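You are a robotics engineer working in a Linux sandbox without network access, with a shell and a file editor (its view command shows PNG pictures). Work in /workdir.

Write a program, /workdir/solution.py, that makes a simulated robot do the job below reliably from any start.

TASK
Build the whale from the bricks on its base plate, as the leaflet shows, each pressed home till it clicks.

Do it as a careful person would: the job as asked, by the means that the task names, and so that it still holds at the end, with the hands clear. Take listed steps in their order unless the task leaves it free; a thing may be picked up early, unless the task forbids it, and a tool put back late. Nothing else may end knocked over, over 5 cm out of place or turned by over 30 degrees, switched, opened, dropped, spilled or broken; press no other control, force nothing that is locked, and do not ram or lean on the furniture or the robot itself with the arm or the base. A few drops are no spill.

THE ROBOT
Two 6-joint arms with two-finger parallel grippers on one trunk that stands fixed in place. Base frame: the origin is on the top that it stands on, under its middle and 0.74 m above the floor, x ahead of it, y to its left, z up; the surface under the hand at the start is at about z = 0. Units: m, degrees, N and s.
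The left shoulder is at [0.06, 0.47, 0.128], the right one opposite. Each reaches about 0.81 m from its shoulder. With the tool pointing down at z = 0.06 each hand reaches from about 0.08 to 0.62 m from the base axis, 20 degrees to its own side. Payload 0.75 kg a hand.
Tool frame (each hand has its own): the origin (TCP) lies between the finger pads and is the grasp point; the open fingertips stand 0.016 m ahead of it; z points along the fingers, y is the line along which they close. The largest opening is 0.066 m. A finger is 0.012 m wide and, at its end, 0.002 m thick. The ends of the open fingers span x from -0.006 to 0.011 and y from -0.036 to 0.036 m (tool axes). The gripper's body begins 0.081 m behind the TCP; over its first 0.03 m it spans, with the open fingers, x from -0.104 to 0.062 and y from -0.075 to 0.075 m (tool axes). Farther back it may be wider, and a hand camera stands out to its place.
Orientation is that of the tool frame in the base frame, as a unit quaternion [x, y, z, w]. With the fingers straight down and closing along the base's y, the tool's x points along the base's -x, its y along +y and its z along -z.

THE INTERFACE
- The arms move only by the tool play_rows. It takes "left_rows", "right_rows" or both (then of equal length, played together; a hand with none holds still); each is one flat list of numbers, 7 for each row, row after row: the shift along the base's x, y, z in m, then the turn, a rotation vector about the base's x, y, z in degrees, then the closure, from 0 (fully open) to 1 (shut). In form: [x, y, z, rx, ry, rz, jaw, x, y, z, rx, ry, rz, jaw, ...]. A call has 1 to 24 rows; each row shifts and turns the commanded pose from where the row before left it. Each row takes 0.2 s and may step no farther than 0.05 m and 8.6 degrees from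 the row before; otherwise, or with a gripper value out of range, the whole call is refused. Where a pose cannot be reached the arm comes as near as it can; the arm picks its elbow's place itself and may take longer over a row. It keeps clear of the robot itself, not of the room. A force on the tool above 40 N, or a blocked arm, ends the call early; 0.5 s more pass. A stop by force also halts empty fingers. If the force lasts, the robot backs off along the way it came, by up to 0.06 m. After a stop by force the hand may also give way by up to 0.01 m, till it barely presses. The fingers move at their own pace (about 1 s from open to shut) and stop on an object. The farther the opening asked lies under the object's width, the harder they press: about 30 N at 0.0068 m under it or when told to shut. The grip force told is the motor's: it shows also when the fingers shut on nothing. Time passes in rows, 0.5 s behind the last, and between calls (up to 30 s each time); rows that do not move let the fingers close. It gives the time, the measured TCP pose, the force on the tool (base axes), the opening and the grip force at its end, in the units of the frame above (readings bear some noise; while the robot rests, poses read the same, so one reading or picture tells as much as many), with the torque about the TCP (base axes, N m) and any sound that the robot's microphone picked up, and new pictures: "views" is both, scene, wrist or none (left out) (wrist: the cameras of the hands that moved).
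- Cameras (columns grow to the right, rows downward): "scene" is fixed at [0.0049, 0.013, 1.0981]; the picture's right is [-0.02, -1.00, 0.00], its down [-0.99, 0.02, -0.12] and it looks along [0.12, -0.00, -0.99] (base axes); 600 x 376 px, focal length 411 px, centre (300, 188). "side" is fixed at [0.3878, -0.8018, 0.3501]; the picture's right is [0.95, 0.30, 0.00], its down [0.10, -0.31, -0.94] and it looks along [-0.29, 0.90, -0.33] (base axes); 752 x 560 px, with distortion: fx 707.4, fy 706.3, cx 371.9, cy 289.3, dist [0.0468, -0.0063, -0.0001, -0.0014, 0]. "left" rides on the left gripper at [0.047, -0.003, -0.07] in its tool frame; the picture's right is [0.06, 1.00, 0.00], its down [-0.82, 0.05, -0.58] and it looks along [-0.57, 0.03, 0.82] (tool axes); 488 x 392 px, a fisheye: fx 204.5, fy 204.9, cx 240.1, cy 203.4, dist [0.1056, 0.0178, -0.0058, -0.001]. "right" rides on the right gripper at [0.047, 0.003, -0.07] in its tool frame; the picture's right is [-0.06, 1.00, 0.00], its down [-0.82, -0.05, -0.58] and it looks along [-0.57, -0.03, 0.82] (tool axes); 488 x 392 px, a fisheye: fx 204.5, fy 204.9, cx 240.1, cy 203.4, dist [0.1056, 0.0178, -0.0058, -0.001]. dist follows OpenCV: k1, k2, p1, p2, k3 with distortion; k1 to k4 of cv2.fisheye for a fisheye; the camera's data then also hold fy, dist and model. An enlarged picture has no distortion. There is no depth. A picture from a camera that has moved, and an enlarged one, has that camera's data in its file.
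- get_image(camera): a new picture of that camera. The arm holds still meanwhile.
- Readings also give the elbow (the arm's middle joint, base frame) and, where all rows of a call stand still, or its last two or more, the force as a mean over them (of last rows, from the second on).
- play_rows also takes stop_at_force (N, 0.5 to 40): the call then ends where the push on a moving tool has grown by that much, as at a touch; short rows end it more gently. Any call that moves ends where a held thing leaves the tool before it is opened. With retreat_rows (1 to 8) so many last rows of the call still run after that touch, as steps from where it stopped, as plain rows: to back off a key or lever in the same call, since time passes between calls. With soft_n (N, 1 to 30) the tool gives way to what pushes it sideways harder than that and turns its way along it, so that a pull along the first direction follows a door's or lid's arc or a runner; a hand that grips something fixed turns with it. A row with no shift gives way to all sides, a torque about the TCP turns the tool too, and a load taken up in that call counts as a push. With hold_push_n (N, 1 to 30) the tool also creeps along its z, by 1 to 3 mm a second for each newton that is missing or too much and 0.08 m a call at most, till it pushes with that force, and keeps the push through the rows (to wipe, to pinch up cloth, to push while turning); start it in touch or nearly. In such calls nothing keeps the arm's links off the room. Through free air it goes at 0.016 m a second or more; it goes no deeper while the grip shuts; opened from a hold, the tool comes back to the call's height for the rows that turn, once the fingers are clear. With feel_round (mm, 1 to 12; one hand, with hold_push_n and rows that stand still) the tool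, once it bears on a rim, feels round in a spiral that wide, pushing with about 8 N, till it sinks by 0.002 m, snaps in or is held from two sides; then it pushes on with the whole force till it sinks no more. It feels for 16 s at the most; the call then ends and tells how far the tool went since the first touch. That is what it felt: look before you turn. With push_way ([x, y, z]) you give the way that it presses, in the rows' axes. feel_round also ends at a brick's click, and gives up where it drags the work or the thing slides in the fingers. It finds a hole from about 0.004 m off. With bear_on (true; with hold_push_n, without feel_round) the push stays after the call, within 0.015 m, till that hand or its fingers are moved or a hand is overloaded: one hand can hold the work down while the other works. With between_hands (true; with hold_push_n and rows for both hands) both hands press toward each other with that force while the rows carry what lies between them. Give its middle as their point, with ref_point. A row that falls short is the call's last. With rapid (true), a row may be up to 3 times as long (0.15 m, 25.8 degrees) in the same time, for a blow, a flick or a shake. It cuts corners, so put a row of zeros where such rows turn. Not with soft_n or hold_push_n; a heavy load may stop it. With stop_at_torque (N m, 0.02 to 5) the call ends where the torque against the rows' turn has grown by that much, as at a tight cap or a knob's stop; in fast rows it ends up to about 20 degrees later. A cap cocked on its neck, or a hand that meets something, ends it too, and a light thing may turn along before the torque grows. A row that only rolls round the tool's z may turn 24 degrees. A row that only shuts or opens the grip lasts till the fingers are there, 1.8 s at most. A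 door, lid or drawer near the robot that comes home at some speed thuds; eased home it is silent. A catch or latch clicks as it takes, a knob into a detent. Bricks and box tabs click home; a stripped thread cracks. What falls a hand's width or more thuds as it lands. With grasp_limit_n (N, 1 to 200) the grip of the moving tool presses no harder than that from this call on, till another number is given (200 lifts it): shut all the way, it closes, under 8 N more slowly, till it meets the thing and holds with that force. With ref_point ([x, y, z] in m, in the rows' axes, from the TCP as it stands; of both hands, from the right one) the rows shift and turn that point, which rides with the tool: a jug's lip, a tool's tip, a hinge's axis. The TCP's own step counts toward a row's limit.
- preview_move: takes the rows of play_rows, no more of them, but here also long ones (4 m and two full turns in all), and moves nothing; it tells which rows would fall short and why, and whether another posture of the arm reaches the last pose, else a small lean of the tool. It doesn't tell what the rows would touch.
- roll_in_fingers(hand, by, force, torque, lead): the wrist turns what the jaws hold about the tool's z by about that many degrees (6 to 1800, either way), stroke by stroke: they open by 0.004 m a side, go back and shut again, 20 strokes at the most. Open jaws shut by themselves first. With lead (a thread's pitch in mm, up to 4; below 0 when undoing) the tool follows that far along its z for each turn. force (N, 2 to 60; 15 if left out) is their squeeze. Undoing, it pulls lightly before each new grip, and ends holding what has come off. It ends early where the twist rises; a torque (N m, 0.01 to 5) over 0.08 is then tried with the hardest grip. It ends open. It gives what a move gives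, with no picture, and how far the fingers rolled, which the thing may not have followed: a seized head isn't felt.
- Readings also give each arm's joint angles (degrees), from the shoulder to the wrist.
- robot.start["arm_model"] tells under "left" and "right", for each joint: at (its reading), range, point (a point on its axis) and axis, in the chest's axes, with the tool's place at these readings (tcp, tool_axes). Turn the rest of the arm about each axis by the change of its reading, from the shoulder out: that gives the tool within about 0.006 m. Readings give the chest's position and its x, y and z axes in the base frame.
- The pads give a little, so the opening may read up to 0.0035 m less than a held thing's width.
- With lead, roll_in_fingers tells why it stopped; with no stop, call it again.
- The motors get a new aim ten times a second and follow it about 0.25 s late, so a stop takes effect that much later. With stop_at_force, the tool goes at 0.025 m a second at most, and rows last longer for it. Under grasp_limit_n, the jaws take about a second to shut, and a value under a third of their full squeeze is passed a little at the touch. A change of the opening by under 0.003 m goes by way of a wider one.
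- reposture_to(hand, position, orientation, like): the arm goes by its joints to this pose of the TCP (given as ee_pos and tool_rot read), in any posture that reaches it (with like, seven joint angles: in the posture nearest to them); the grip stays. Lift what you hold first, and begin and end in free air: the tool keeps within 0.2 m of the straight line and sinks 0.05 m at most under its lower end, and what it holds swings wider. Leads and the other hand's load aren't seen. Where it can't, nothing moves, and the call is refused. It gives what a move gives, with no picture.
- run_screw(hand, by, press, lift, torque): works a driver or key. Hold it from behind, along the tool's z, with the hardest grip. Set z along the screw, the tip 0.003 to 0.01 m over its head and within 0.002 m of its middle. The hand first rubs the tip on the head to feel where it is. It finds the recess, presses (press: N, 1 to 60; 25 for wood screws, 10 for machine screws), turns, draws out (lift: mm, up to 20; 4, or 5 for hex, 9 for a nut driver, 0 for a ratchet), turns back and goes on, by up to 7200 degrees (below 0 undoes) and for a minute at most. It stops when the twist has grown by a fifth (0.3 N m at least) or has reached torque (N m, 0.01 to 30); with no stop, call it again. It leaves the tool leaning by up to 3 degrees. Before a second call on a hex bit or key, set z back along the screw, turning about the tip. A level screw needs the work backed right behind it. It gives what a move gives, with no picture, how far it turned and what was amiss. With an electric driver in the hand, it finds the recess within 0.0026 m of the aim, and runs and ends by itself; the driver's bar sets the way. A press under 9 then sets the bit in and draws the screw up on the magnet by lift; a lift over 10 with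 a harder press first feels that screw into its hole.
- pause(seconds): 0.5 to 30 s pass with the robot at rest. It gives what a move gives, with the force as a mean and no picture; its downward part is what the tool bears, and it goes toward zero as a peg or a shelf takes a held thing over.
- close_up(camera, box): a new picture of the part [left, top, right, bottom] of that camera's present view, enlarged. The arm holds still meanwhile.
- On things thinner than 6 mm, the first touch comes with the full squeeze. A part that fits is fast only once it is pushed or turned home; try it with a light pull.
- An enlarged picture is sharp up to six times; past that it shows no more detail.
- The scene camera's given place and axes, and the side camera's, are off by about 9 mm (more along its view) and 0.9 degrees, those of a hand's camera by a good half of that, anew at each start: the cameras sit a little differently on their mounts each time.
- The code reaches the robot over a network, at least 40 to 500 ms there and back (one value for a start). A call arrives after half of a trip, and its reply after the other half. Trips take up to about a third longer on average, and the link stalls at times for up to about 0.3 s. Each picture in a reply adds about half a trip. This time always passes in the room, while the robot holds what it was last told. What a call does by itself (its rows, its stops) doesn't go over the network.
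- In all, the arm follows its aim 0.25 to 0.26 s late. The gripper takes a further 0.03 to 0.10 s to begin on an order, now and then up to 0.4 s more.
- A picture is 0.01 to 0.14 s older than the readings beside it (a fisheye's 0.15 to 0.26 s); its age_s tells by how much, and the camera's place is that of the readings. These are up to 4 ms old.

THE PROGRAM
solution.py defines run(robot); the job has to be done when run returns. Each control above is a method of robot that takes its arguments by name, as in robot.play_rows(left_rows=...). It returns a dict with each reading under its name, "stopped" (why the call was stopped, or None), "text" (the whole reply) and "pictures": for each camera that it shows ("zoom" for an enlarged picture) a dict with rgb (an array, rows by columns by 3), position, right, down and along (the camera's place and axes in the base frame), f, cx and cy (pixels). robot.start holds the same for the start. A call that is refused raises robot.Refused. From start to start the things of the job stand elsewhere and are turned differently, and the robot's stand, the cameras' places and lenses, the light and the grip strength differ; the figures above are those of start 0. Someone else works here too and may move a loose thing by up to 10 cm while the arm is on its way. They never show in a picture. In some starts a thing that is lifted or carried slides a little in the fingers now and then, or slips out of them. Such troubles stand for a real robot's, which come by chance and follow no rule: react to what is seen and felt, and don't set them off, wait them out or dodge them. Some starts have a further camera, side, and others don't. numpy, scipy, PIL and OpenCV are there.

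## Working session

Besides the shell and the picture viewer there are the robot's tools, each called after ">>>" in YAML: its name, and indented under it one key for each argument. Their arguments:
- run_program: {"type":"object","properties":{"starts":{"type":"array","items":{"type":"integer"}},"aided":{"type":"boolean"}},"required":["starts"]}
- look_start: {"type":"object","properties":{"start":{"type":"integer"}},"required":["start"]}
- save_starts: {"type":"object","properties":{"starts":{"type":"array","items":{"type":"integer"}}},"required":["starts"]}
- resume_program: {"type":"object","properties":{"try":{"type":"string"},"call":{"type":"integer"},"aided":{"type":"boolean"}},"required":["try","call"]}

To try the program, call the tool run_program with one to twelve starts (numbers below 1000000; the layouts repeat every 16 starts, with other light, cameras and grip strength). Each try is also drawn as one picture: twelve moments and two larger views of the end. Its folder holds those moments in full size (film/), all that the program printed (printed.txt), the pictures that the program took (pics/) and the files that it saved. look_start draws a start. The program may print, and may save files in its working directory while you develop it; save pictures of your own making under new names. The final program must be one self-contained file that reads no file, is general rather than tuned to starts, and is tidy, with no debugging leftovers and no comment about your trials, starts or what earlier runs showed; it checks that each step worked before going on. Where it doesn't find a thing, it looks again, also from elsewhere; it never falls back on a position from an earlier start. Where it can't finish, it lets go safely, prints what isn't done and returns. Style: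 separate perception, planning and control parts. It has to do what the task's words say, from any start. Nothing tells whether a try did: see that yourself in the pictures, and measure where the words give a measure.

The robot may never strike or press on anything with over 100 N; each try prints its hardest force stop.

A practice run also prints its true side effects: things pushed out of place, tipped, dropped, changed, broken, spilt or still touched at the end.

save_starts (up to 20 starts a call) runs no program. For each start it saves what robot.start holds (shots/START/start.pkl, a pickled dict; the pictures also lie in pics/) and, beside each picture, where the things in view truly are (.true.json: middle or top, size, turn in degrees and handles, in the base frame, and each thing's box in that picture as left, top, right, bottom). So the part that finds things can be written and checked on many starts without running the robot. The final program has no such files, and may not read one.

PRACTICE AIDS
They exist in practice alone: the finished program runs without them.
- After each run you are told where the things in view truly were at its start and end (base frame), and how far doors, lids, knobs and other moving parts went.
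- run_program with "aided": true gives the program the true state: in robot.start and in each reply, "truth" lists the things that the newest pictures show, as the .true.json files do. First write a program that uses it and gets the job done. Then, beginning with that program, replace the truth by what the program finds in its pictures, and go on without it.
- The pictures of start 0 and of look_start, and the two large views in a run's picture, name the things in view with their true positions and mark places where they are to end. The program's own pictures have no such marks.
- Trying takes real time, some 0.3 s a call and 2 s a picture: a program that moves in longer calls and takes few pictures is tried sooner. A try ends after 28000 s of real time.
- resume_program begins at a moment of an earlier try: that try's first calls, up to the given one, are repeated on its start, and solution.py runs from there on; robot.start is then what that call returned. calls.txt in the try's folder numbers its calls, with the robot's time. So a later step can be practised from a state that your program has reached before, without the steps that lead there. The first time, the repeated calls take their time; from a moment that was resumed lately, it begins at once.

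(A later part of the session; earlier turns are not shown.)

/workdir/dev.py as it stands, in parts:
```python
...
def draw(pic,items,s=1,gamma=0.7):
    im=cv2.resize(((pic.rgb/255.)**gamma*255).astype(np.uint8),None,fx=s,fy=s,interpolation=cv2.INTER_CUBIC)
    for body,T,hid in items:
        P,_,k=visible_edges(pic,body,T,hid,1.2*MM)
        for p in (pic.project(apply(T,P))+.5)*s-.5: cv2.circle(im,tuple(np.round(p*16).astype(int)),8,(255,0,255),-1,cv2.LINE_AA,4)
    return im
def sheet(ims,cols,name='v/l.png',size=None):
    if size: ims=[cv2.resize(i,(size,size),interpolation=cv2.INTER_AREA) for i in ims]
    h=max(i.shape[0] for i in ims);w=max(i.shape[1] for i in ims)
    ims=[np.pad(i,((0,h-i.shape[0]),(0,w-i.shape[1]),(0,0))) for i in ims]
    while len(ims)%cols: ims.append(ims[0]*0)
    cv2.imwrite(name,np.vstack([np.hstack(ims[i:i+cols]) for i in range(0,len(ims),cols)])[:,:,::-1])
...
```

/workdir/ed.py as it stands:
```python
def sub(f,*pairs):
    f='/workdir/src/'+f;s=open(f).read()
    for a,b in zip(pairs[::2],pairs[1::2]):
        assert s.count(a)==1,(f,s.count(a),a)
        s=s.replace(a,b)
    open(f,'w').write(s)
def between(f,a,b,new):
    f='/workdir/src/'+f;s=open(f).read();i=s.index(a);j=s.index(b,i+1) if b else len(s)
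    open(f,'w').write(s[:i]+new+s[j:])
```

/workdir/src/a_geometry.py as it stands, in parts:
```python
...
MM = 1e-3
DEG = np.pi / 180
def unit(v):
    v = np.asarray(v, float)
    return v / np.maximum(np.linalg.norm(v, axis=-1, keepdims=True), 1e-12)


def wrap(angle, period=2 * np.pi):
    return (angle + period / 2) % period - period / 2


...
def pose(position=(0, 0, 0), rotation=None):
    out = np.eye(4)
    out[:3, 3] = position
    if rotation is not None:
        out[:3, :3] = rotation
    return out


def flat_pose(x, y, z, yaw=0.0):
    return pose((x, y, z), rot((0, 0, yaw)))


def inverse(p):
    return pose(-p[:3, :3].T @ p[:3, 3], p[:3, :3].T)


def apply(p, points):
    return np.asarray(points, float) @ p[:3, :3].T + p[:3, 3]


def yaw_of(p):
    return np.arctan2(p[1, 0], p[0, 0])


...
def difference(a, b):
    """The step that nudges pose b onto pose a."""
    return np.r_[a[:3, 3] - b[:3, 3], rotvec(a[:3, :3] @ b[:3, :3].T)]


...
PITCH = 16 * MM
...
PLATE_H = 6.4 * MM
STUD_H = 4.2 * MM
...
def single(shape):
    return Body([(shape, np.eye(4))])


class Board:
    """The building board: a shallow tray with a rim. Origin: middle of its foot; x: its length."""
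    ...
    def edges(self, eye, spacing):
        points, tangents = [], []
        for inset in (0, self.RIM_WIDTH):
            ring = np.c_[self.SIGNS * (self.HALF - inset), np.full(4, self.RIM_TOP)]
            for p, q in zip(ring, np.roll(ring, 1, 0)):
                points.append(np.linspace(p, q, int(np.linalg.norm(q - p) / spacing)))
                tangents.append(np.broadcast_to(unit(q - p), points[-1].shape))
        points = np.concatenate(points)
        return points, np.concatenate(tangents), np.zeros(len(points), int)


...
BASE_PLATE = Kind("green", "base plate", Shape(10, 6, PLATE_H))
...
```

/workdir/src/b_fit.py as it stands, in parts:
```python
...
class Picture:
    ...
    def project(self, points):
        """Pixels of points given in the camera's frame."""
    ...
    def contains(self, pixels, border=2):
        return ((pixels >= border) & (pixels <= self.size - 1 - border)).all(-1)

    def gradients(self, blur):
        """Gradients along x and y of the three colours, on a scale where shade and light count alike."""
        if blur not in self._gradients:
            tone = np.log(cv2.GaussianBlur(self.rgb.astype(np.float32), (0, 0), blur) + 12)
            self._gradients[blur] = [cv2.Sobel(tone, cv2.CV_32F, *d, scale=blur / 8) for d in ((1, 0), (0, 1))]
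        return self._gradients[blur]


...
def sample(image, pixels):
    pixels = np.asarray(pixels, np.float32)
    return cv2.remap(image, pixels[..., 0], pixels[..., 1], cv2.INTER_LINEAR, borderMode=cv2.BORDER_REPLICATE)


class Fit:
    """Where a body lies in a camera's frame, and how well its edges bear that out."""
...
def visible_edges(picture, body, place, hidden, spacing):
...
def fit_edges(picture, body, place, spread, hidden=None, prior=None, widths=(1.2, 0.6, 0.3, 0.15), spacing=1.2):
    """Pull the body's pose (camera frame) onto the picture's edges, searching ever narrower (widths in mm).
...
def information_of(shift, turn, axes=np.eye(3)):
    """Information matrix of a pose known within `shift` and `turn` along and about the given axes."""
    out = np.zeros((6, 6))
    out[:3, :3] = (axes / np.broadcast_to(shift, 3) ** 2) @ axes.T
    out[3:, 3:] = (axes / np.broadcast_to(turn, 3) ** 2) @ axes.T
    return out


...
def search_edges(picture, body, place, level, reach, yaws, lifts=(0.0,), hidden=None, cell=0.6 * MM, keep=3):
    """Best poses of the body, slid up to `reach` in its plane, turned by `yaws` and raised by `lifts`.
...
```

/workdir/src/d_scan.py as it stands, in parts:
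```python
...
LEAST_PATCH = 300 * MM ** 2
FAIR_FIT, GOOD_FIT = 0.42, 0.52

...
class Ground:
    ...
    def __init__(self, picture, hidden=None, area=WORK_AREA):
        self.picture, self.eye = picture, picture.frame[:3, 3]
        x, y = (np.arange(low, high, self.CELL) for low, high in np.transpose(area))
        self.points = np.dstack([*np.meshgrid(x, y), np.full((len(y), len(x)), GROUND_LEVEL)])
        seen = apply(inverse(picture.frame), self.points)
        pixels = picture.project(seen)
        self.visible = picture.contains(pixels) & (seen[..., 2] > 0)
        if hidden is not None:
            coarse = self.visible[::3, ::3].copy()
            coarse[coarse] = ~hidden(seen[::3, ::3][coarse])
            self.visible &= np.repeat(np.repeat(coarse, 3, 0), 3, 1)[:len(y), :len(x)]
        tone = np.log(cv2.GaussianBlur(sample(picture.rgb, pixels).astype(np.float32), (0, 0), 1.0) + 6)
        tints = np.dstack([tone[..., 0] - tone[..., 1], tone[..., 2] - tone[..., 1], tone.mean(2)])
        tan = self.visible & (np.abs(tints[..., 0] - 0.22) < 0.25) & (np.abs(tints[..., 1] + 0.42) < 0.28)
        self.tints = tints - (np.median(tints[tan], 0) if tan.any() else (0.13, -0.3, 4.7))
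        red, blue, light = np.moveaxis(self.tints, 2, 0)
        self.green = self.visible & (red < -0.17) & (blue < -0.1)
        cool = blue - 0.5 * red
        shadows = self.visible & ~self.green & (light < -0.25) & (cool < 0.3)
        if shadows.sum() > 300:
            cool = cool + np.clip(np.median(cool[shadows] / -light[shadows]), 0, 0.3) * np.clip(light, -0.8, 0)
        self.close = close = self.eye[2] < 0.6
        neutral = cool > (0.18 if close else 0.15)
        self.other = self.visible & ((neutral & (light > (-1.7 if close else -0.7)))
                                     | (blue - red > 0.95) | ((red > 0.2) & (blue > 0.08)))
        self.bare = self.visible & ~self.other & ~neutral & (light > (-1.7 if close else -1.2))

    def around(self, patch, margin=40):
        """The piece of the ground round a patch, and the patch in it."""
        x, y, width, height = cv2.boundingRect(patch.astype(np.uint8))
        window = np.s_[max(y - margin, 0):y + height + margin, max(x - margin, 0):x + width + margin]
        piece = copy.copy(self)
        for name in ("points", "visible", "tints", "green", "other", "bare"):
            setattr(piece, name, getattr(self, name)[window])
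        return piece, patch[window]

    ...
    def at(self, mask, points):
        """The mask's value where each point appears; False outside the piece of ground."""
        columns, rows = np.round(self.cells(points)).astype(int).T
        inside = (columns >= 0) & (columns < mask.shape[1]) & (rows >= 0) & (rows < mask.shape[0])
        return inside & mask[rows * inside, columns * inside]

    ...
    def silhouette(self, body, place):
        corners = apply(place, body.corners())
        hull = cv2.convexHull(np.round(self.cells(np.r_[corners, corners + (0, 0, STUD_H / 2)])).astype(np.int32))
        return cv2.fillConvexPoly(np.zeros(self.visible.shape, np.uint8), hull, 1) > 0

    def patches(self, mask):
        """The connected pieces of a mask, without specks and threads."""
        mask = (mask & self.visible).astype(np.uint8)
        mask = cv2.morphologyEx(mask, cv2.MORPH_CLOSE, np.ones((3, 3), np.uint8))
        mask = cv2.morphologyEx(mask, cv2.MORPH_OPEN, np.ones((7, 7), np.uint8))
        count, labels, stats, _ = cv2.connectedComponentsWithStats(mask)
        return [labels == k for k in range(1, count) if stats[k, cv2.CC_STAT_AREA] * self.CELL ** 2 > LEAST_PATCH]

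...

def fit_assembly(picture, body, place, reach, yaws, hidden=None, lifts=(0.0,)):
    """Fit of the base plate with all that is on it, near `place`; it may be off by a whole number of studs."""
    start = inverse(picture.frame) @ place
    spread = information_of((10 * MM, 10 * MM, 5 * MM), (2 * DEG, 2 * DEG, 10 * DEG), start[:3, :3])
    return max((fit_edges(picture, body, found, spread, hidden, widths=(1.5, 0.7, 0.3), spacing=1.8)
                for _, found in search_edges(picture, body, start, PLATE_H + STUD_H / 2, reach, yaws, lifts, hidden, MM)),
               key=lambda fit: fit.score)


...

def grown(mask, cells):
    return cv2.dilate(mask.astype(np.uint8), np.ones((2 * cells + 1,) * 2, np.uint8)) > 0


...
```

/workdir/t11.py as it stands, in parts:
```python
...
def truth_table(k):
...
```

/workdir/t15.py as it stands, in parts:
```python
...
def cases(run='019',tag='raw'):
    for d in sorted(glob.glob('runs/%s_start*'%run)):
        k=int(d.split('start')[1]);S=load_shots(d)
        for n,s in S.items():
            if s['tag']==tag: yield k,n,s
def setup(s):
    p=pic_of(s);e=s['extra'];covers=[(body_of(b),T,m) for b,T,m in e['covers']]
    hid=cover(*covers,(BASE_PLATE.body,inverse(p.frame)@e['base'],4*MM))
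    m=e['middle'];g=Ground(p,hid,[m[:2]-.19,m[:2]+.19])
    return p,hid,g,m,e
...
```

View /workdir/v/l.png

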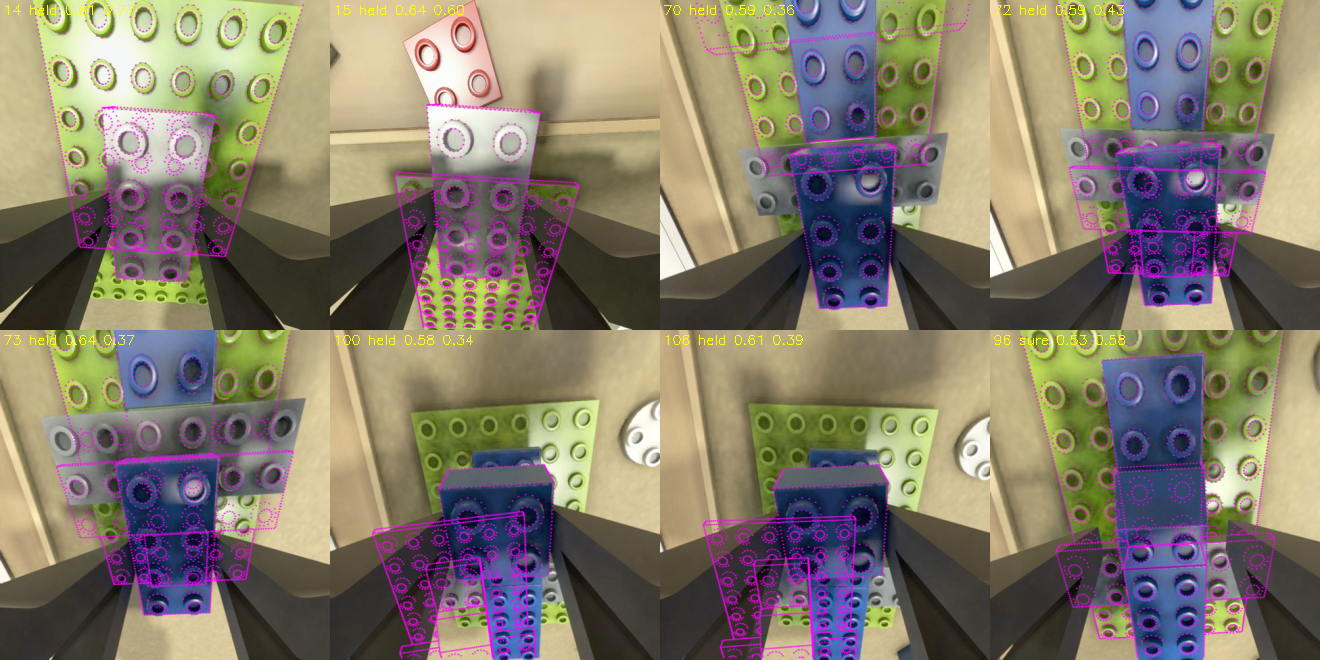

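```bash
cd /workdir && python3 - <<'EOF'
from ed import *
between('d_scan.py','def fit_assembly(','def grown(','''def fit_rim(picture, board, hidden):
    """The board's pose, shifted onto the pieces of its rim that a hand camera shows."""
    place = inverse(picture.frame) @ board
    points, tangents, _ = visible_edges(picture, Board(), place, hidden, 2 * MM)
    near = np.linalg.norm(apply(place, points), axis=1) < 0.22
    offsets, shift = np.arange(-16, 16.1, 0.5) * MM, np.zeros(3)
    for axis in (0, 1):
        across = near & (np.abs(tangents[:, axis]) < 0.5)
        if across.sum() < 60:
            continue
        seen = apply(place, points[across] + offsets[:, None, None] * np.eye(3)[axis])
        pixels = picture.project(seen)
        normals = unit(picture.project(seen + 1e-4 * place[:3, 1 - axis]) - pixels) @ [[0, 1], [-1, 0]]
        gx, gy = (sample(g.mean(2), pixels) for g in picture.gradients(2.0))
        strength = np.abs(gx * normals[..., 0] + gy * normals[..., 1]) - np.abs(gx * normals[..., 1] - gy * normals[..., 0])
        scores = (np.sqrt(np.clip(strength, 0, 0.1) / 0.1) * picture.contains(pixels)).mean(1)
        RIM.append((axis, scores.max(), np.median(scores), across.sum()))  #DBG
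        if scores.max() > 0.45:
            shift[axis] = offsets[scores.argmax()]
    return board @ pose(shift)


RIM = []  #DBG
def green_match(ground, body, place):
    """How well the green in the picture agrees with what would show of the base plate at that place (0 to 1)."""
    base, *parts = (ground.silhouette(single(shape), place @ seat) for shape, seat in body.members)
    expected = base & ~np.any(parts, 0) & ground.visible & (ground.green | ~ground.glare)
    return (expected & ground.green).sum() / max((expected | ground.green).sum(), 1)


def fit_to_green(ground, body, place, hidden):
    """Fit the grid of green studs near `place`, then choose the stud at which outline and colour agree best."""
    picture, back = ground.picture, inverse(ground.picture.frame)
    ground = ground.around(np.linalg.norm((ground.points - place[:3, 3])[..., :2], axis=2) < 0.17, 0)[0]
    green = grown(ground.green, 4)

    def not_green(points):
        return ~ground.at(green, apply(picture.frame, points))

    start = back @ place
    grids = search_edges(picture, BASE_PLATE.body, start, PLATE_H + STUD_H / 2, 9 * MM, np.arange(-6, 7, 1.5) * DEG,
                         (-3 * MM, 0, 3 * MM), not_green, MM, keep=1)
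    steps = [pose((i * PITCH, j * PITCH, 0)) for i in range(-4, 5) for j in range(-3, 4)]
    starts = sorted((grids[0][1] @ step for step in steps), key=lambda at: -green_match(ground, body, picture.frame @ at))
    spread = information_of(5 * MM, (0.5 * DEG, 0.5 * DEG, 2 * DEG), start[:3, :3])
    fits = [fit_edges(picture, body, at, spread, hidden, widths=(1.5, 0.7, 0.3), spacing=1.8) for at in starts[:3] + [start]]
    for fit in fits:
        match = green_match(ground, body, picture.frame @ fit.pose)
        RIM.append((fit.score, fit.kind_scores[0], match, np.linalg.norm(difference(fit.pose, start)[:3]) / MM))  #DBG
        fit.score = (fit.score + fit.kind_scores[0]) / 2 - 0.5 * max(0.95 - match, 0)
    return max(fits, key=lambda fit: fit.score - 0.03 * (np.linalg.norm(difference(fit.pose, start)[:3]) > PITCH / 2))


def find_assembly(ground, body, last, hidden=None):
    """Look for the base plate where it was last, and then wherever the picture is green."""
    best = Fit(np.eye(4)) if last is None else fit_to_green(ground, body, last, hidden)
    heading = 0.0 if last is None else yaw_of(last)
    green = cv2.morphologyEx(ground.green.astype(np.uint8), cv2.MORPH_CLOSE, np.ones((41, 41), np.uint8))
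    for patch in sorted(ground.patches(green > 0), key=np.sum)[:-3:-1]:
        if best.score < FAIR_FIT and patch.sum() * ground.CELL ** 2 > np.prod(BASE_PLATE.shape.half):
            middle, sides, angle = cv2.minAreaRect(ground.points[patch][:, :2].astype(np.float32))
            yaw = (angle + 90 * (sides[0] < sides[1])) * DEG
            for turn in (0, np.pi / 2):
                place = flat_pose(*middle, Board.FLOOR, heading + wrap(yaw + turn - heading, np.pi))
                best = max(best, fit_to_green(ground, body, place, hidden), key=lambda fit: fit.score)
    return best


''')
sub('d_scan.py','''        self.bare = self''','''        self.glare = (light > 0.15) & (cool > -0.5)
        self.bare = self''','"green", "other", "bare")','"green", "other", "glare", "bare")','FAIR_FIT, GOOD_FIT = 0.42, 0.52','FAIR_FIT = 0.42')
sub('a_geometry.py','''        for inset in (0, self.RIM_WIDTH):
            ring = np.c_[self.SIGNS * (self.HALF - inset), np.full(4, self.RIM_TOP)]
            for p, q in zip(ring, np.roll(ring, 1, 0)):
                points.append(np.linspace(p, q, int(np.linalg.norm(q - p) / spacing)))
                tangents.append(np.broadcast_to(unit(q - p), points[-1].shape))
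''','''        for inset, level, facing in ((0, self.RIM_TOP, 0), (self.RIM_WIDTH, self.RIM_TOP, 0),
                                     (0, 0.0, 1), (self.RIM_WIDTH, self.FLOOR, -1)):
            ring = np.c_[self.SIGNS * (self.HALF - inset), np.full(4, level)]
            for p, q in zip(ring, np.roll(ring, 1, 0)):
                if facing == 0 or (eye[2] < 0.6 and facing * np.cross(q - p, eye - p)[2] > 0):
                    points.append(np.linspace(p, q, int(np.linalg.norm(q - p) / spacing)))
                    tangents.append(np.broadcast_to(unit(q - p), points[-1].shape))
''')
EOF
cat > t27.py <<'EOF'
from t15 import *
rows={(r[0],r[1]):r for r in pickle.load(open('v/rows.pkl','rb'))}
import t11
B={k:t11.truth_table(k)[0].board for k in range(16)}
ims=[]
for k,n,s in cases():
    if (k,n) not in rows: continue
    p,hid,g,m,e=setup(s);r=rows[k,n];true=pose(r[5][:3]*(1,1,0))@B[k%16]
    RIM.clear();b=fit_rim(p,pose((.006,-.005,0))@true,hid);d=apply(inverse(true),b[:3,3])*1e3
    for a in RIM: print('%d:%d ax%d s%.2f/%.2f n%d e%.1f'%(k,n,*a,d[a[0]]),end=' | ')
    if RIM and len(ims)<8 and n%3==0: ims.append(cv2.resize(draw(p,[(Board(),inverse(p.frame)@b,hid)]),(300,300),interpolation=cv2.INTER_AREA))
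sheet(ims,4)
EOF
python3 t27.py
```

```text
33:4 ax1 s0.99/0.50 n106 e1.0 | 33:5 ax0 s0.80/0.34 n262 e0.0 | 33:5 ax1 s0.85/0.51 n190 e1.5 | 33:6 ax1 s0.93/0.34 n186 e-0.5 | 33:7 ax1 s0.84/0.40 n338 e0.0 | 33:9 ax1 s0.95/0.61 n234 e0.0 | 33:13 ax1 s0.76/0.53 n222 e2.0 | 33:14 ax1 s0.90/0.74 n124 e-1.5 | 33:15 ax1 s0.78/0.55 n193 e-2.0 | 33:16 ax1 s0.66/0.47 n318 e0.0 | 33:17 ax1 s0.59/0.41 n328 e-4.0 | 33:18 ax1 s0.60/0.43 n325 e4.0 | 34:4 ax0 s0.89/0.54 n178 e0.5 | 34:5 ax0 s0.74/0.31 n255 e-1.5 | 34:5 ax1 s0.78/0.55 n96 e2.0 | 34:6 ax0 s0.93/0.24 n64 e1.0 | 34:6 ax1 s0.82/0.43 n256 e-1.0 | 34:7 ax1 s0.89/0.47 n257 e1.0 | 34:8 ax1 s0.77/0.18 n204 e0.0 | 34:9 ax1 s0.79/0.43 n179 e-0.5 | 34:10 ax1 s0.95/0.63 n246 e1.0 | 34:14 ax1 s0.76/0.58 n202 e-2.0 | 34:16 ax0 s0.72/0.26 n152 e-1.5 | 34:16 ax1 s0.67/0.46 n209 e-5.0 | 34:17 ax0 s0.73/0.37 n211 e-1.0 | 35:4 ax1 s0.66/0.47 n241 e-0.5 | 35:5 ax1 s0.76/0.41 n144 e-1.0 | 35:6 ax1 s0.69/0.33 n100 e-1.5 | 35:7 ax1 s0.73/0.45 n316 e3.5 | 35:10 ax1 s0.74/0.44 n161 e3.0 | 35:15 ax1 s0.74/0.36 n267 e-0.5 | 35:16 ax0 s0.89/0.21 n87 e4.0 | 35:16 ax1 s0.73/0.49 n230 e-4.0 | 35:17 ax1 s0.79/0.48 n301 e0.5 | 38:4 ax0 s0.96/0.58 n175 e-5.5 | 38:5 ax0 s0.77/0.37 n279 e0.5 | 38:5 ax1 s0.69/0.54 n74 e-5.5 | 38:7 ax1 s0.83/0.45 n310 e-0.5 | 38:8 ax1 s0.78/0.34 n210 e-0.5 | 38:9 ax1 s0.99/0.57 n89 e0.5 | 38:10 ax1 s0.74/0.39 n308 e-0.5 | 38:11 ax1 s0.83/0.49 n320 e-0.5 | 38:15 ax1 s0.56/0.11 n75 e0.0 | 38:16 ax1 s0.87/0.52 n305 e0.0 | 38:17 ax1 s0.95/0.28 n74 e3.5 | 38:18 ax0 s1.00/0.16 n72 e-0.0 | 38:18 ax1 s0.95/0.41 n316 e0.0 | 39:4 ax0 s0.88/0.54 n69 e-1.5 | 39:5 ax1 s0.65/0.48 n234 e-3.0 | 39:8 ax1 s0.76/0.45 n216 e1.0 | 39:9 ax1 s0.86/0.43 n290 e1.0 | 39:10 ax1 s0.71/0.47 n323 e1.5 | 39:15 ax1 s0.68/0.36 n325 e0.5 | 39:16 ax0 s0.96/0.52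 n67 e0.5 | 39:16 ax1 s0.74/0.49 n206 e-2.5 | 39:17 ax0 s0.80/0.29 n155 e-1.0 | 39:17 ax1 s0.71/0.36 n252 e0.5 | 40:5 ax1 s0.60/0.37 n192 e-2.0 | 40:6 ax1 s0.72/0.43 n246 e-1.5 | 40:8 ax1 s0.74/0.48 n320 e0.5 | 40:9 ax1 s0.64/0.34 n195 e2.0 | 40:13 ax1 s0.84/0.46 n186 e0.5 | 40:14 ax1 s0.81/0.52 n227 e0.0 | 40:15 ax1 s0.73/0.40 n130 e-3.5 | 40:16 ax0 s0.97/0.30 n138 e0.0 | 40:16 ax1 s0.86/0.25 n243 e0.5 | 40:17 ax1 s0.82/0.35 n230 e0.5 | 41:4 ax0 s0.95/0.54 n93 e0.0 | 41:4 ax1 s0.92/0.27 n62 e0.5 | 41:5 ax0 s0.94/0.31 n240 e0.0 | 41:5 ax1 s0.97/0.54 n150 e0.5 | 41:6 ax0 s0.83/0.32 n215 e0.0 | 41:7 ax1 s0.79/0.31 n331 e-1.0 | 41:8 ax1 s0.93/0.54 n221 e0.0 | 41:9 ax1 s0.89/0.37 n182 e-1.0 | 41:13 ax1 s0.84/0.55 n214 e-2.5 | 41:14 ax1 s0.66/0.15 n102 e-0.5 | 41:16 ax1 s0.82/0.47 n235 e0.0 | 41:17 ax0 s0.74/0.31 n243 e0.5 | 43:4 ax0 s0.79/0.32 n86 e-7.0 | 43:5 ax0 s0.67/0.29 n172 e-2.5 | 43:7 ax1 s0.74/0.35 n314 e3.0 | 43:8 ax1 s0.84/0.60 n216 e-3.5 | 43:9 ax1 s0.83/0.39 n90 e1.5 | 43:10 ax1 s0.75/0.45 n291 e3.0 | 43:14 ax1 s0.78/0.29 n258 e0.0 | 43:15 ax1 s0.82/0.34 n309 e0.5 | 43:16 ax1 s0.86/0.48 n181 e-1.0 | 43:17 ax0 s0.90/0.39 n229 e0.0 | 44:4 ax0 s0.67/0.36 n288 e-1.9 | 44:5 ax1 s0.76/0.43 n321 e1.9 | 44:6 ax1 s0.76/0.36 n264 e-0.1 | 44:7 ax1 s0.77/0.50 n264 e-2.6 | 44:9 ax1 s0.60/0.46 n272 e1.4 | 44:11 ax1 s0.68/0.42 n209 e-3.6 | 44:15 ax1 s0.87/0.33 n335 e-1.1 | 44:16 ax1 s0.73/0.41 n295 e2.9 | 44:17 ax1 s0.78/0.56 n191 e2.9 | 46:4 ax0 s0.96/0.46 n169 e0.0 | 46:5 ax1 s0.80/0.39 n187 e0.0 | 46:6 ax1 s0.77/0.43 n340 e0.0 | 46:9 ax1 s0.79/0.41 n346 e0.0 | 46:10 ax1 s0.78/0.50 n306 e0.0 | 46:14 ax1 s0.57/0.48 n337 e2.0 | 46:16 ax1 s0.64/0.46 n319 e-0.5 | 46:17 ax1 s0.66/0.52 n256 e1.5 | 46:18 ax0 s0.63/0.44 n248 e3.5 | 46:18 ax1 s0.82/0.52 n74 e2.0 | 47:4 ax1 s0.77/0.42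 n297 e3.5 | 47:5 ax1 s0.74/0.64 n199 e-5.0 | 47:6 ax1 s0.70/0.15 n104 e2.0 | 47:8 ax1 s0.77/0.48 n318 e1.5 | 47:12 ax1 s0.66/0.45 n304 e2.0 | 47:13 ax1 s0.98/0.83 n71 e9.0 | 47:14 ax1 s0.62/0.41 n286 e-5.5 | 47:16 ax0 s0.80/0.42 n212 e-3.0 | 47:16 ax1 s0.61/0.27 n213 e0.0 | 47:17 ax1 s0.71/0.39 n175 e0.0 | 
```

```bash
cd /workdir && wc -l src/*.py && cat src/a_geometry.py
```

```text
   288 src/a_geometry.py
   180 src/b_fit.py
   163 src/c_hand.py
   303 src/d_scan.py
   109 src/e_table.py
   331 src/f_plan.py
   228 src/g_arm.py
   523 src/h_build.py
    26 src/z_debug.py
  2151 total
import copy
import itertools

import cv2
import numpy as np
from scipy.spatial.transform import Rotation

# =============================================================================
# Geometry: poses are 4x4 matrices, lengths are metres, angles are radians
# =============================================================================

MM = 1e-3
DEG = np.pi / 180


def unit(v):
    v = np.asarray(v, float)
    return v / np.maximum(np.linalg.norm(v, axis=-1, keepdims=True), 1e-12)


def wrap(angle, period=2 * np.pi):
    return (angle + period / 2) % period - period / 2


def rot(vector):
    return cv2.Rodrigues(np.asarray(vector, float))[0]


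def rotvec(matrix):
    return Rotation.from_matrix(matrix).as_rotvec()


def pose(position=(0, 0, 0), rotation=None):
    out = np.eye(4)
    out[:3, 3] = position
    if rotation is not None:
        out[:3, :3] = rotation
    return out


def flat_pose(x, y, z, yaw=0.0):
    return pose((x, y, z), rot((0, 0, yaw)))


def inverse(p):
    return pose(-p[:3, :3].T @ p[:3, 3], p[:3, :3].T)


def apply(p, points):
    return np.asarray(points, float) @ p[:3, :3].T + p[:3, 3]


def yaw_of(p):
    return np.arctan2(p[1, 0], p[0, 0])


def tilt_of(p):
    return np.arccos(np.clip(p[2, 2], -1, 1))


def nudged(p, step):
    """The pose shifted by step[:3] and turned about its own origin by step[3:] (outer axes)."""
    return pose(p[:3, 3] + step[:3], rot(step[3:]) @ p[:3, :3])


def difference(a, b):
    """The step that nudges pose b onto pose a."""
    return np.r_[a[:3, 3] - b[:3, 3], rotvec(a[:3, :3] @ b[:3, :3].T)]


# =============================================================================
# The parts
# =============================================================================

PITCH = 16 * MM
BRICK_H = 19.2 * MM
PLATE_H = 6.4 * MM
STUD_H = 4.2 * MM
STUD_R = 4.8 * MM
HOLE_R = 2.9 * MM
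SLOPE_LIP = 7.0 * MM
SEAM = 0.25 * MM


class Shape:
    """A part's form. Origin: middle of its foot; x: its length; a slope falls towards +x."""

    def __init__(self, columns, rows, height, form="box"):
        self.columns, self.rows, self.height, self.form = columns, rows, height, form
        self.half = np.array([columns, rows]) * PITCH / 2 - SEAM
        self.symmetry = 2 * np.pi if form == "slope" else np.pi / 2 if columns == rows else np.pi
        self.studs = PITCH * np.array([(i - (columns - 1) / 2, j - (rows - 1) / 2)
                                       for i in range(1 if form == "slope" else columns)
                                       for j in range(rows)])
        a, b = self.half
        if form == "round":
            angles = np.arange(24) * np.pi / 12
            ring = a * np.c_[np.cos(angles), np.sin(angles)]
            self.outline = ring
            self.corners = np.r_[np.c_[ring, np.zeros(24)], np.c_[ring, np.full(24, height)]]
            self.planes = np.r_[np.c_[ring / a, np.zeros(24), np.full(24, a)],
                                [[0, 0, 1, height], [0, 0, -1, 0]]]
            self.lines = []
            return
        section = [(-a, 0), (a, 0), (a, height), (-a, height)]
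        if form == "slope":
            section[2:3] = [(a, SLOPE_LIP), (0, height)]
        n = len(section)
        self.outline = np.array([(-a, -b), (a, -b), (a, b), (-a, b)])
        self.corners = np.array([(x, y, z) for y in (-b, b) for x, z in section])
        planes, self.lines = [], []
        for k in range(n):
            p, q = self.corners[k], self.corners[(k + 1) % n]
            normal = unit((q[2] - p[2], 0, p[0] - q[0]))
            planes.append(np.r_[normal, normal @ p])
            across = np.array([0, 2 * b, 0])
            self.lines += [(p, q, k, n), (p + across, q + across, k, n + 1), (p, p + across, k, (k - 1) % n)]
        self.planes = np.array(planes + [(0, -1, 0, b), (0, 1, 0, b)])

    def edges(self, eye, spacing):
        """Points on the edges that face the eye, their tangents and their kind (0 body, 1 hole, 2 stud)."""
        points, tangents, kinds = [], [], []

        def add(p, t, kind):
            points.append(p)
            tangents.append(np.broadcast_to(t, p.shape))
            kinds.append(np.full(len(p), kind))

        facing = self.planes[:, :3] @ eye > self.planes[:, 3]
        for p, q, one, other in self.lines:
            if facing[one] or facing[other]:
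                count = max(2, int(np.linalg.norm(q - p) / spacing))
                add(p + ((np.arange(count) + 0.5) / count)[:, None] * (q - p), unit(q - p), 0)
        if self.form == "round":
            radial, along = circle(int(2 * np.pi * self.half[0] / spacing))
            near = radial @ eye > self.half[0]
            for level, seen in ((self.height, near | facing[-2]), (0, near | facing[-1])):
                add(radial[seen] * self.half[0] + (0, 0, level), along[seen], 0)
        if eye[2] > self.height + STUD_H:
            radial, along = circle(max(10, int(2 * np.pi * HOLE_R / spacing)))
            centres = np.c_[self.studs, np.full(len(self.studs), self.height)]
            near = (unit((eye - centres) * (1, 1, 0)) @ radial.T).ravel()
            centres = np.repeat(centres, len(radial), 0)
            radial, along = (np.tile(v, (len(self.studs), 1)) for v in (radial, along))
            add(centres + radial * HOLE_R + (0, 0, STUD_H), along, 1)
            add((centres + radial * STUD_R)[near > 0.1], along[near > 0.1], 2)
            add((centres + radial * (STUD_R - 0.1 * MM) + (0, 0, STUD_H - 0.4 * MM))[near < -0.1],
                along[near < -0.1], 2)
        return np.concatenate(points), np.concatenate(tangents), np.concatenate(kinds)

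    def hides(self, eye, points, margin=-0.2 * MM):
        """Which of the points this part, grown by the margin, hides from the eye."""
        hidden = convex_hides(self.planes, eye, points, margin)
        top = self.height + STUD_H + margin
        low = np.flatnonzero(~hidden & (points[:, 2] < top - 0.3 * MM))
        if len(low) and eye[2] > top:
            p = points[low]
            slant = (eye - p)[:, :2] / (eye[2] - p[:, 2:])
            start = p[:, :2] + slant * np.maximum(self.height - p[:, 2:], 0)
            run = p[:, :2] + slant * (top - p[:, 2:]) - start
            offset = self.studs[None] - start[:, None]
            share = np.clip((offset * run[:, None]).sum(2) / ((run ** 2).sum(1)[:, None] + 1e-12), 0, 1)
            gap = ((offset - share[..., None] * run[:, None]) ** 2).sum(2)
            hidden[low] = gap.min(1) < (STUD_R + margin) ** 2
        return hidden


def circle(count):
    angles = (np.arange(count) + 0.5) * 2 * np.pi / count
    c, s, zero = np.cos(angles), np.sin(angles), np.zeros(count)
    return np.c_[c, s, zero], np.c_[-s, c, zero]


def ring_round(shape, margin=0.0, spacing=6 * MM):
    """Points round the foot of a part, at a margin from it."""
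    if shape.form == "round":
        return circle(int(2 * np.pi * shape.half[0] / spacing))[0] * (shape.half[0] + margin)
    corners = np.c_[shape.outline + margin * np.sign(shape.outline), np.zeros(4)]
    return np.concatenate([np.linspace(p, q, int(np.linalg.norm(q - p) / spacing), endpoint=False)
                           for p, q in zip(corners, np.roll(corners, 1, 0))])


def convex_hides(planes, eye, points, margin):
    """Which sight lines from the points to the eye cross the solid planes[:, :3] @ p <= planes[:, 3]."""
    room = planes[:, 3] + margin - points @ planes[:, :3].T
    rate = (eye - points) @ planes[:, :3].T
    share = room / np.where(np.abs(rate) < 1e-12, 1e-12, rate)
    enter = np.where(rate < 0, share, 0).max(1)
    leave = np.where(rate >= 0, share, 1).min(1)
    return np.maximum(enter, 0) < np.minimum(leave, 1)


class Body:
    """Parts that are fixed to each other: a list of (shape, pose in the body's frame)."""

    def __init__(self, members):
        self.members = list(members)

    def hides(self, eye, points, margin=-0.2 * MM):
        hidden = np.zeros(len(points), bool)
        for shape, place in self.members:
            back = inverse(place)
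            hidden[~hidden] = shape.hides(apply(back, eye), apply(back, points[~hidden]), margin)
        return hidden

    def edges(self, eye, spacing):
        found = []
        for shape, place in self.members:
            p, t, kind = shape.edges(apply(inverse(place), eye), spacing)
            found.append((apply(place, p), t @ place[:3, :3].T, kind))
        points, tangents, kinds = (np.concatenate(x) for x in zip(*found))
        seen = ~self.hides(eye, points + unit(eye - points) * 0.1 * MM)
        return points[seen], tangents[seen], kinds[seen]

    def corners(self):
        return np.concatenate([apply(place, shape.corners) for shape, place in self.members])


def single(shape):
    return Body([(shape, np.eye(4))])


class Board:
    """The building board: a shallow tray with a rim. Origin: middle of its foot; x: its length."""

    HALF = np.array([400 * MM, 135 * MM])
    FLOOR, RIM_TOP, RIM_WIDTH = 8 * MM, 14 * MM, 5 * MM
    SIGNS = np.array([(-1, -1), (1, -1), (1, 1), (-1, 1)])

    def corners(self):
        return np.c_[self.SIGNS * self.HALF, np.full(4, self.RIM_TOP)]

    def edges(self, eye, spacing):
        points, tangents = [], []
        for inset, level, facing in ((0, self.RIM_TOP, 0), (self.RIM_WIDTH, self.RIM_TOP, 0),
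                                     (0, 0.0, 1), (self.RIM_WIDTH, self.FLOOR, -1)):
            ring = np.c_[self.SIGNS * (self.HALF - inset), np.full(4, level)]
            for p, q in zip(ring, np.roll(ring, 1, 0)):
                if facing == 0 or (eye[2] < 0.6 and facing * np.cross(q - p, eye - p)[2] > 0):
                    points.append(np.linspace(p, q, int(np.linalg.norm(q - p) / spacing)))
                    tangents.append(np.broadcast_to(unit(q - p), points[-1].shape))
        points = np.concatenate(points)
        return points, np.concatenate(tangents), np.zeros(len(points), int)


class Kind:
    """A sort of part."""

    def __init__(self, colour, name, shape):
        self.colour, self.name, self.shape, self.body = colour, colour + " " + name, shape, single(shape)
        self.hue = "white" if colour == "grey" else colour


BASE_PLATE = Kind("green", "base plate", Shape(10, 6, PLATE_H))
WHITE_2X3 = Kind("white", "2x3 brick", Shape(3, 2, BRICK_H))
WHITE_2X4 = Kind("white", "2x4 brick", Shape(4, 2, BRICK_H))
GREY_2X6 = Kind("grey", "2x6 plate", Shape(6, 2, PLATE_H))
GREY_2X4 = Kind("grey", "2x4 plate", Shape(4, 2, PLATE_H))
WHITE_ROUND = Kind("white", "round plate", Shape(2, 2, PLATE_H, "round"))
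RED_2X2 = Kind("red", "2x2 plate", Shape(2, 2, PLATE_H))
BLUE_PLATE = Kind("blue", "2x4 plate", Shape(4, 2, PLATE_H))
BLUE_2X4 = Kind("blue", "2x4 brick", Shape(4, 2, BRICK_H))
BLUE_2X2 = Kind("blue", "2x2 brick", Shape(2, 2, BRICK_H))
BLUE_SLOPE = Kind("blue", "sloped brick", Shape(2, 2, BRICK_H, "slope"))
BLUE_ROUND = Kind("light blue", "round brick", Shape(2, 2, BRICK_H, "round"))


class Step:
    """A part and its seat on the base plate: its middle's column, the plates' heights under it, its turn."""

    def __init__(self, kind, column, level, turn=0):
        self.kind = kind
        self.seat = flat_pose((column - 4.5) * PITCH, 0, level * PLATE_H, turn * DEG)


# The whale in the leaflet's order. Every part is centred across the base plate; the tail is at column 1.
LEAFLET = [
    Step(WHITE_2X4, 6.5, 1), Step(WHITE_2X3, 3.0, 1),
    Step(GREY_2X6, 5.5, 4, 90),
    Step(BLUE_PLATE, 2.5, 4), Step(RED_2X2, 7.5, 4),
    Step(BLUE_2X4, 6.5, 5),
    Step(BLUE_SLOPE, 3.5, 5, 180), Step(BLUE_2X2, 1.5, 5),
    Step(GREY_2X4, 1.5, 8, 90),
    Step(BLUE_SLOPE, 7.5, 8),
    Step(BLUE_ROUND, 5.5, 8),
    Step(WHITE_ROUND, 5.5, 11),
]
LOOSE_KINDS = list(dict.fromkeys(step.kind for step in LEAFLET))
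```

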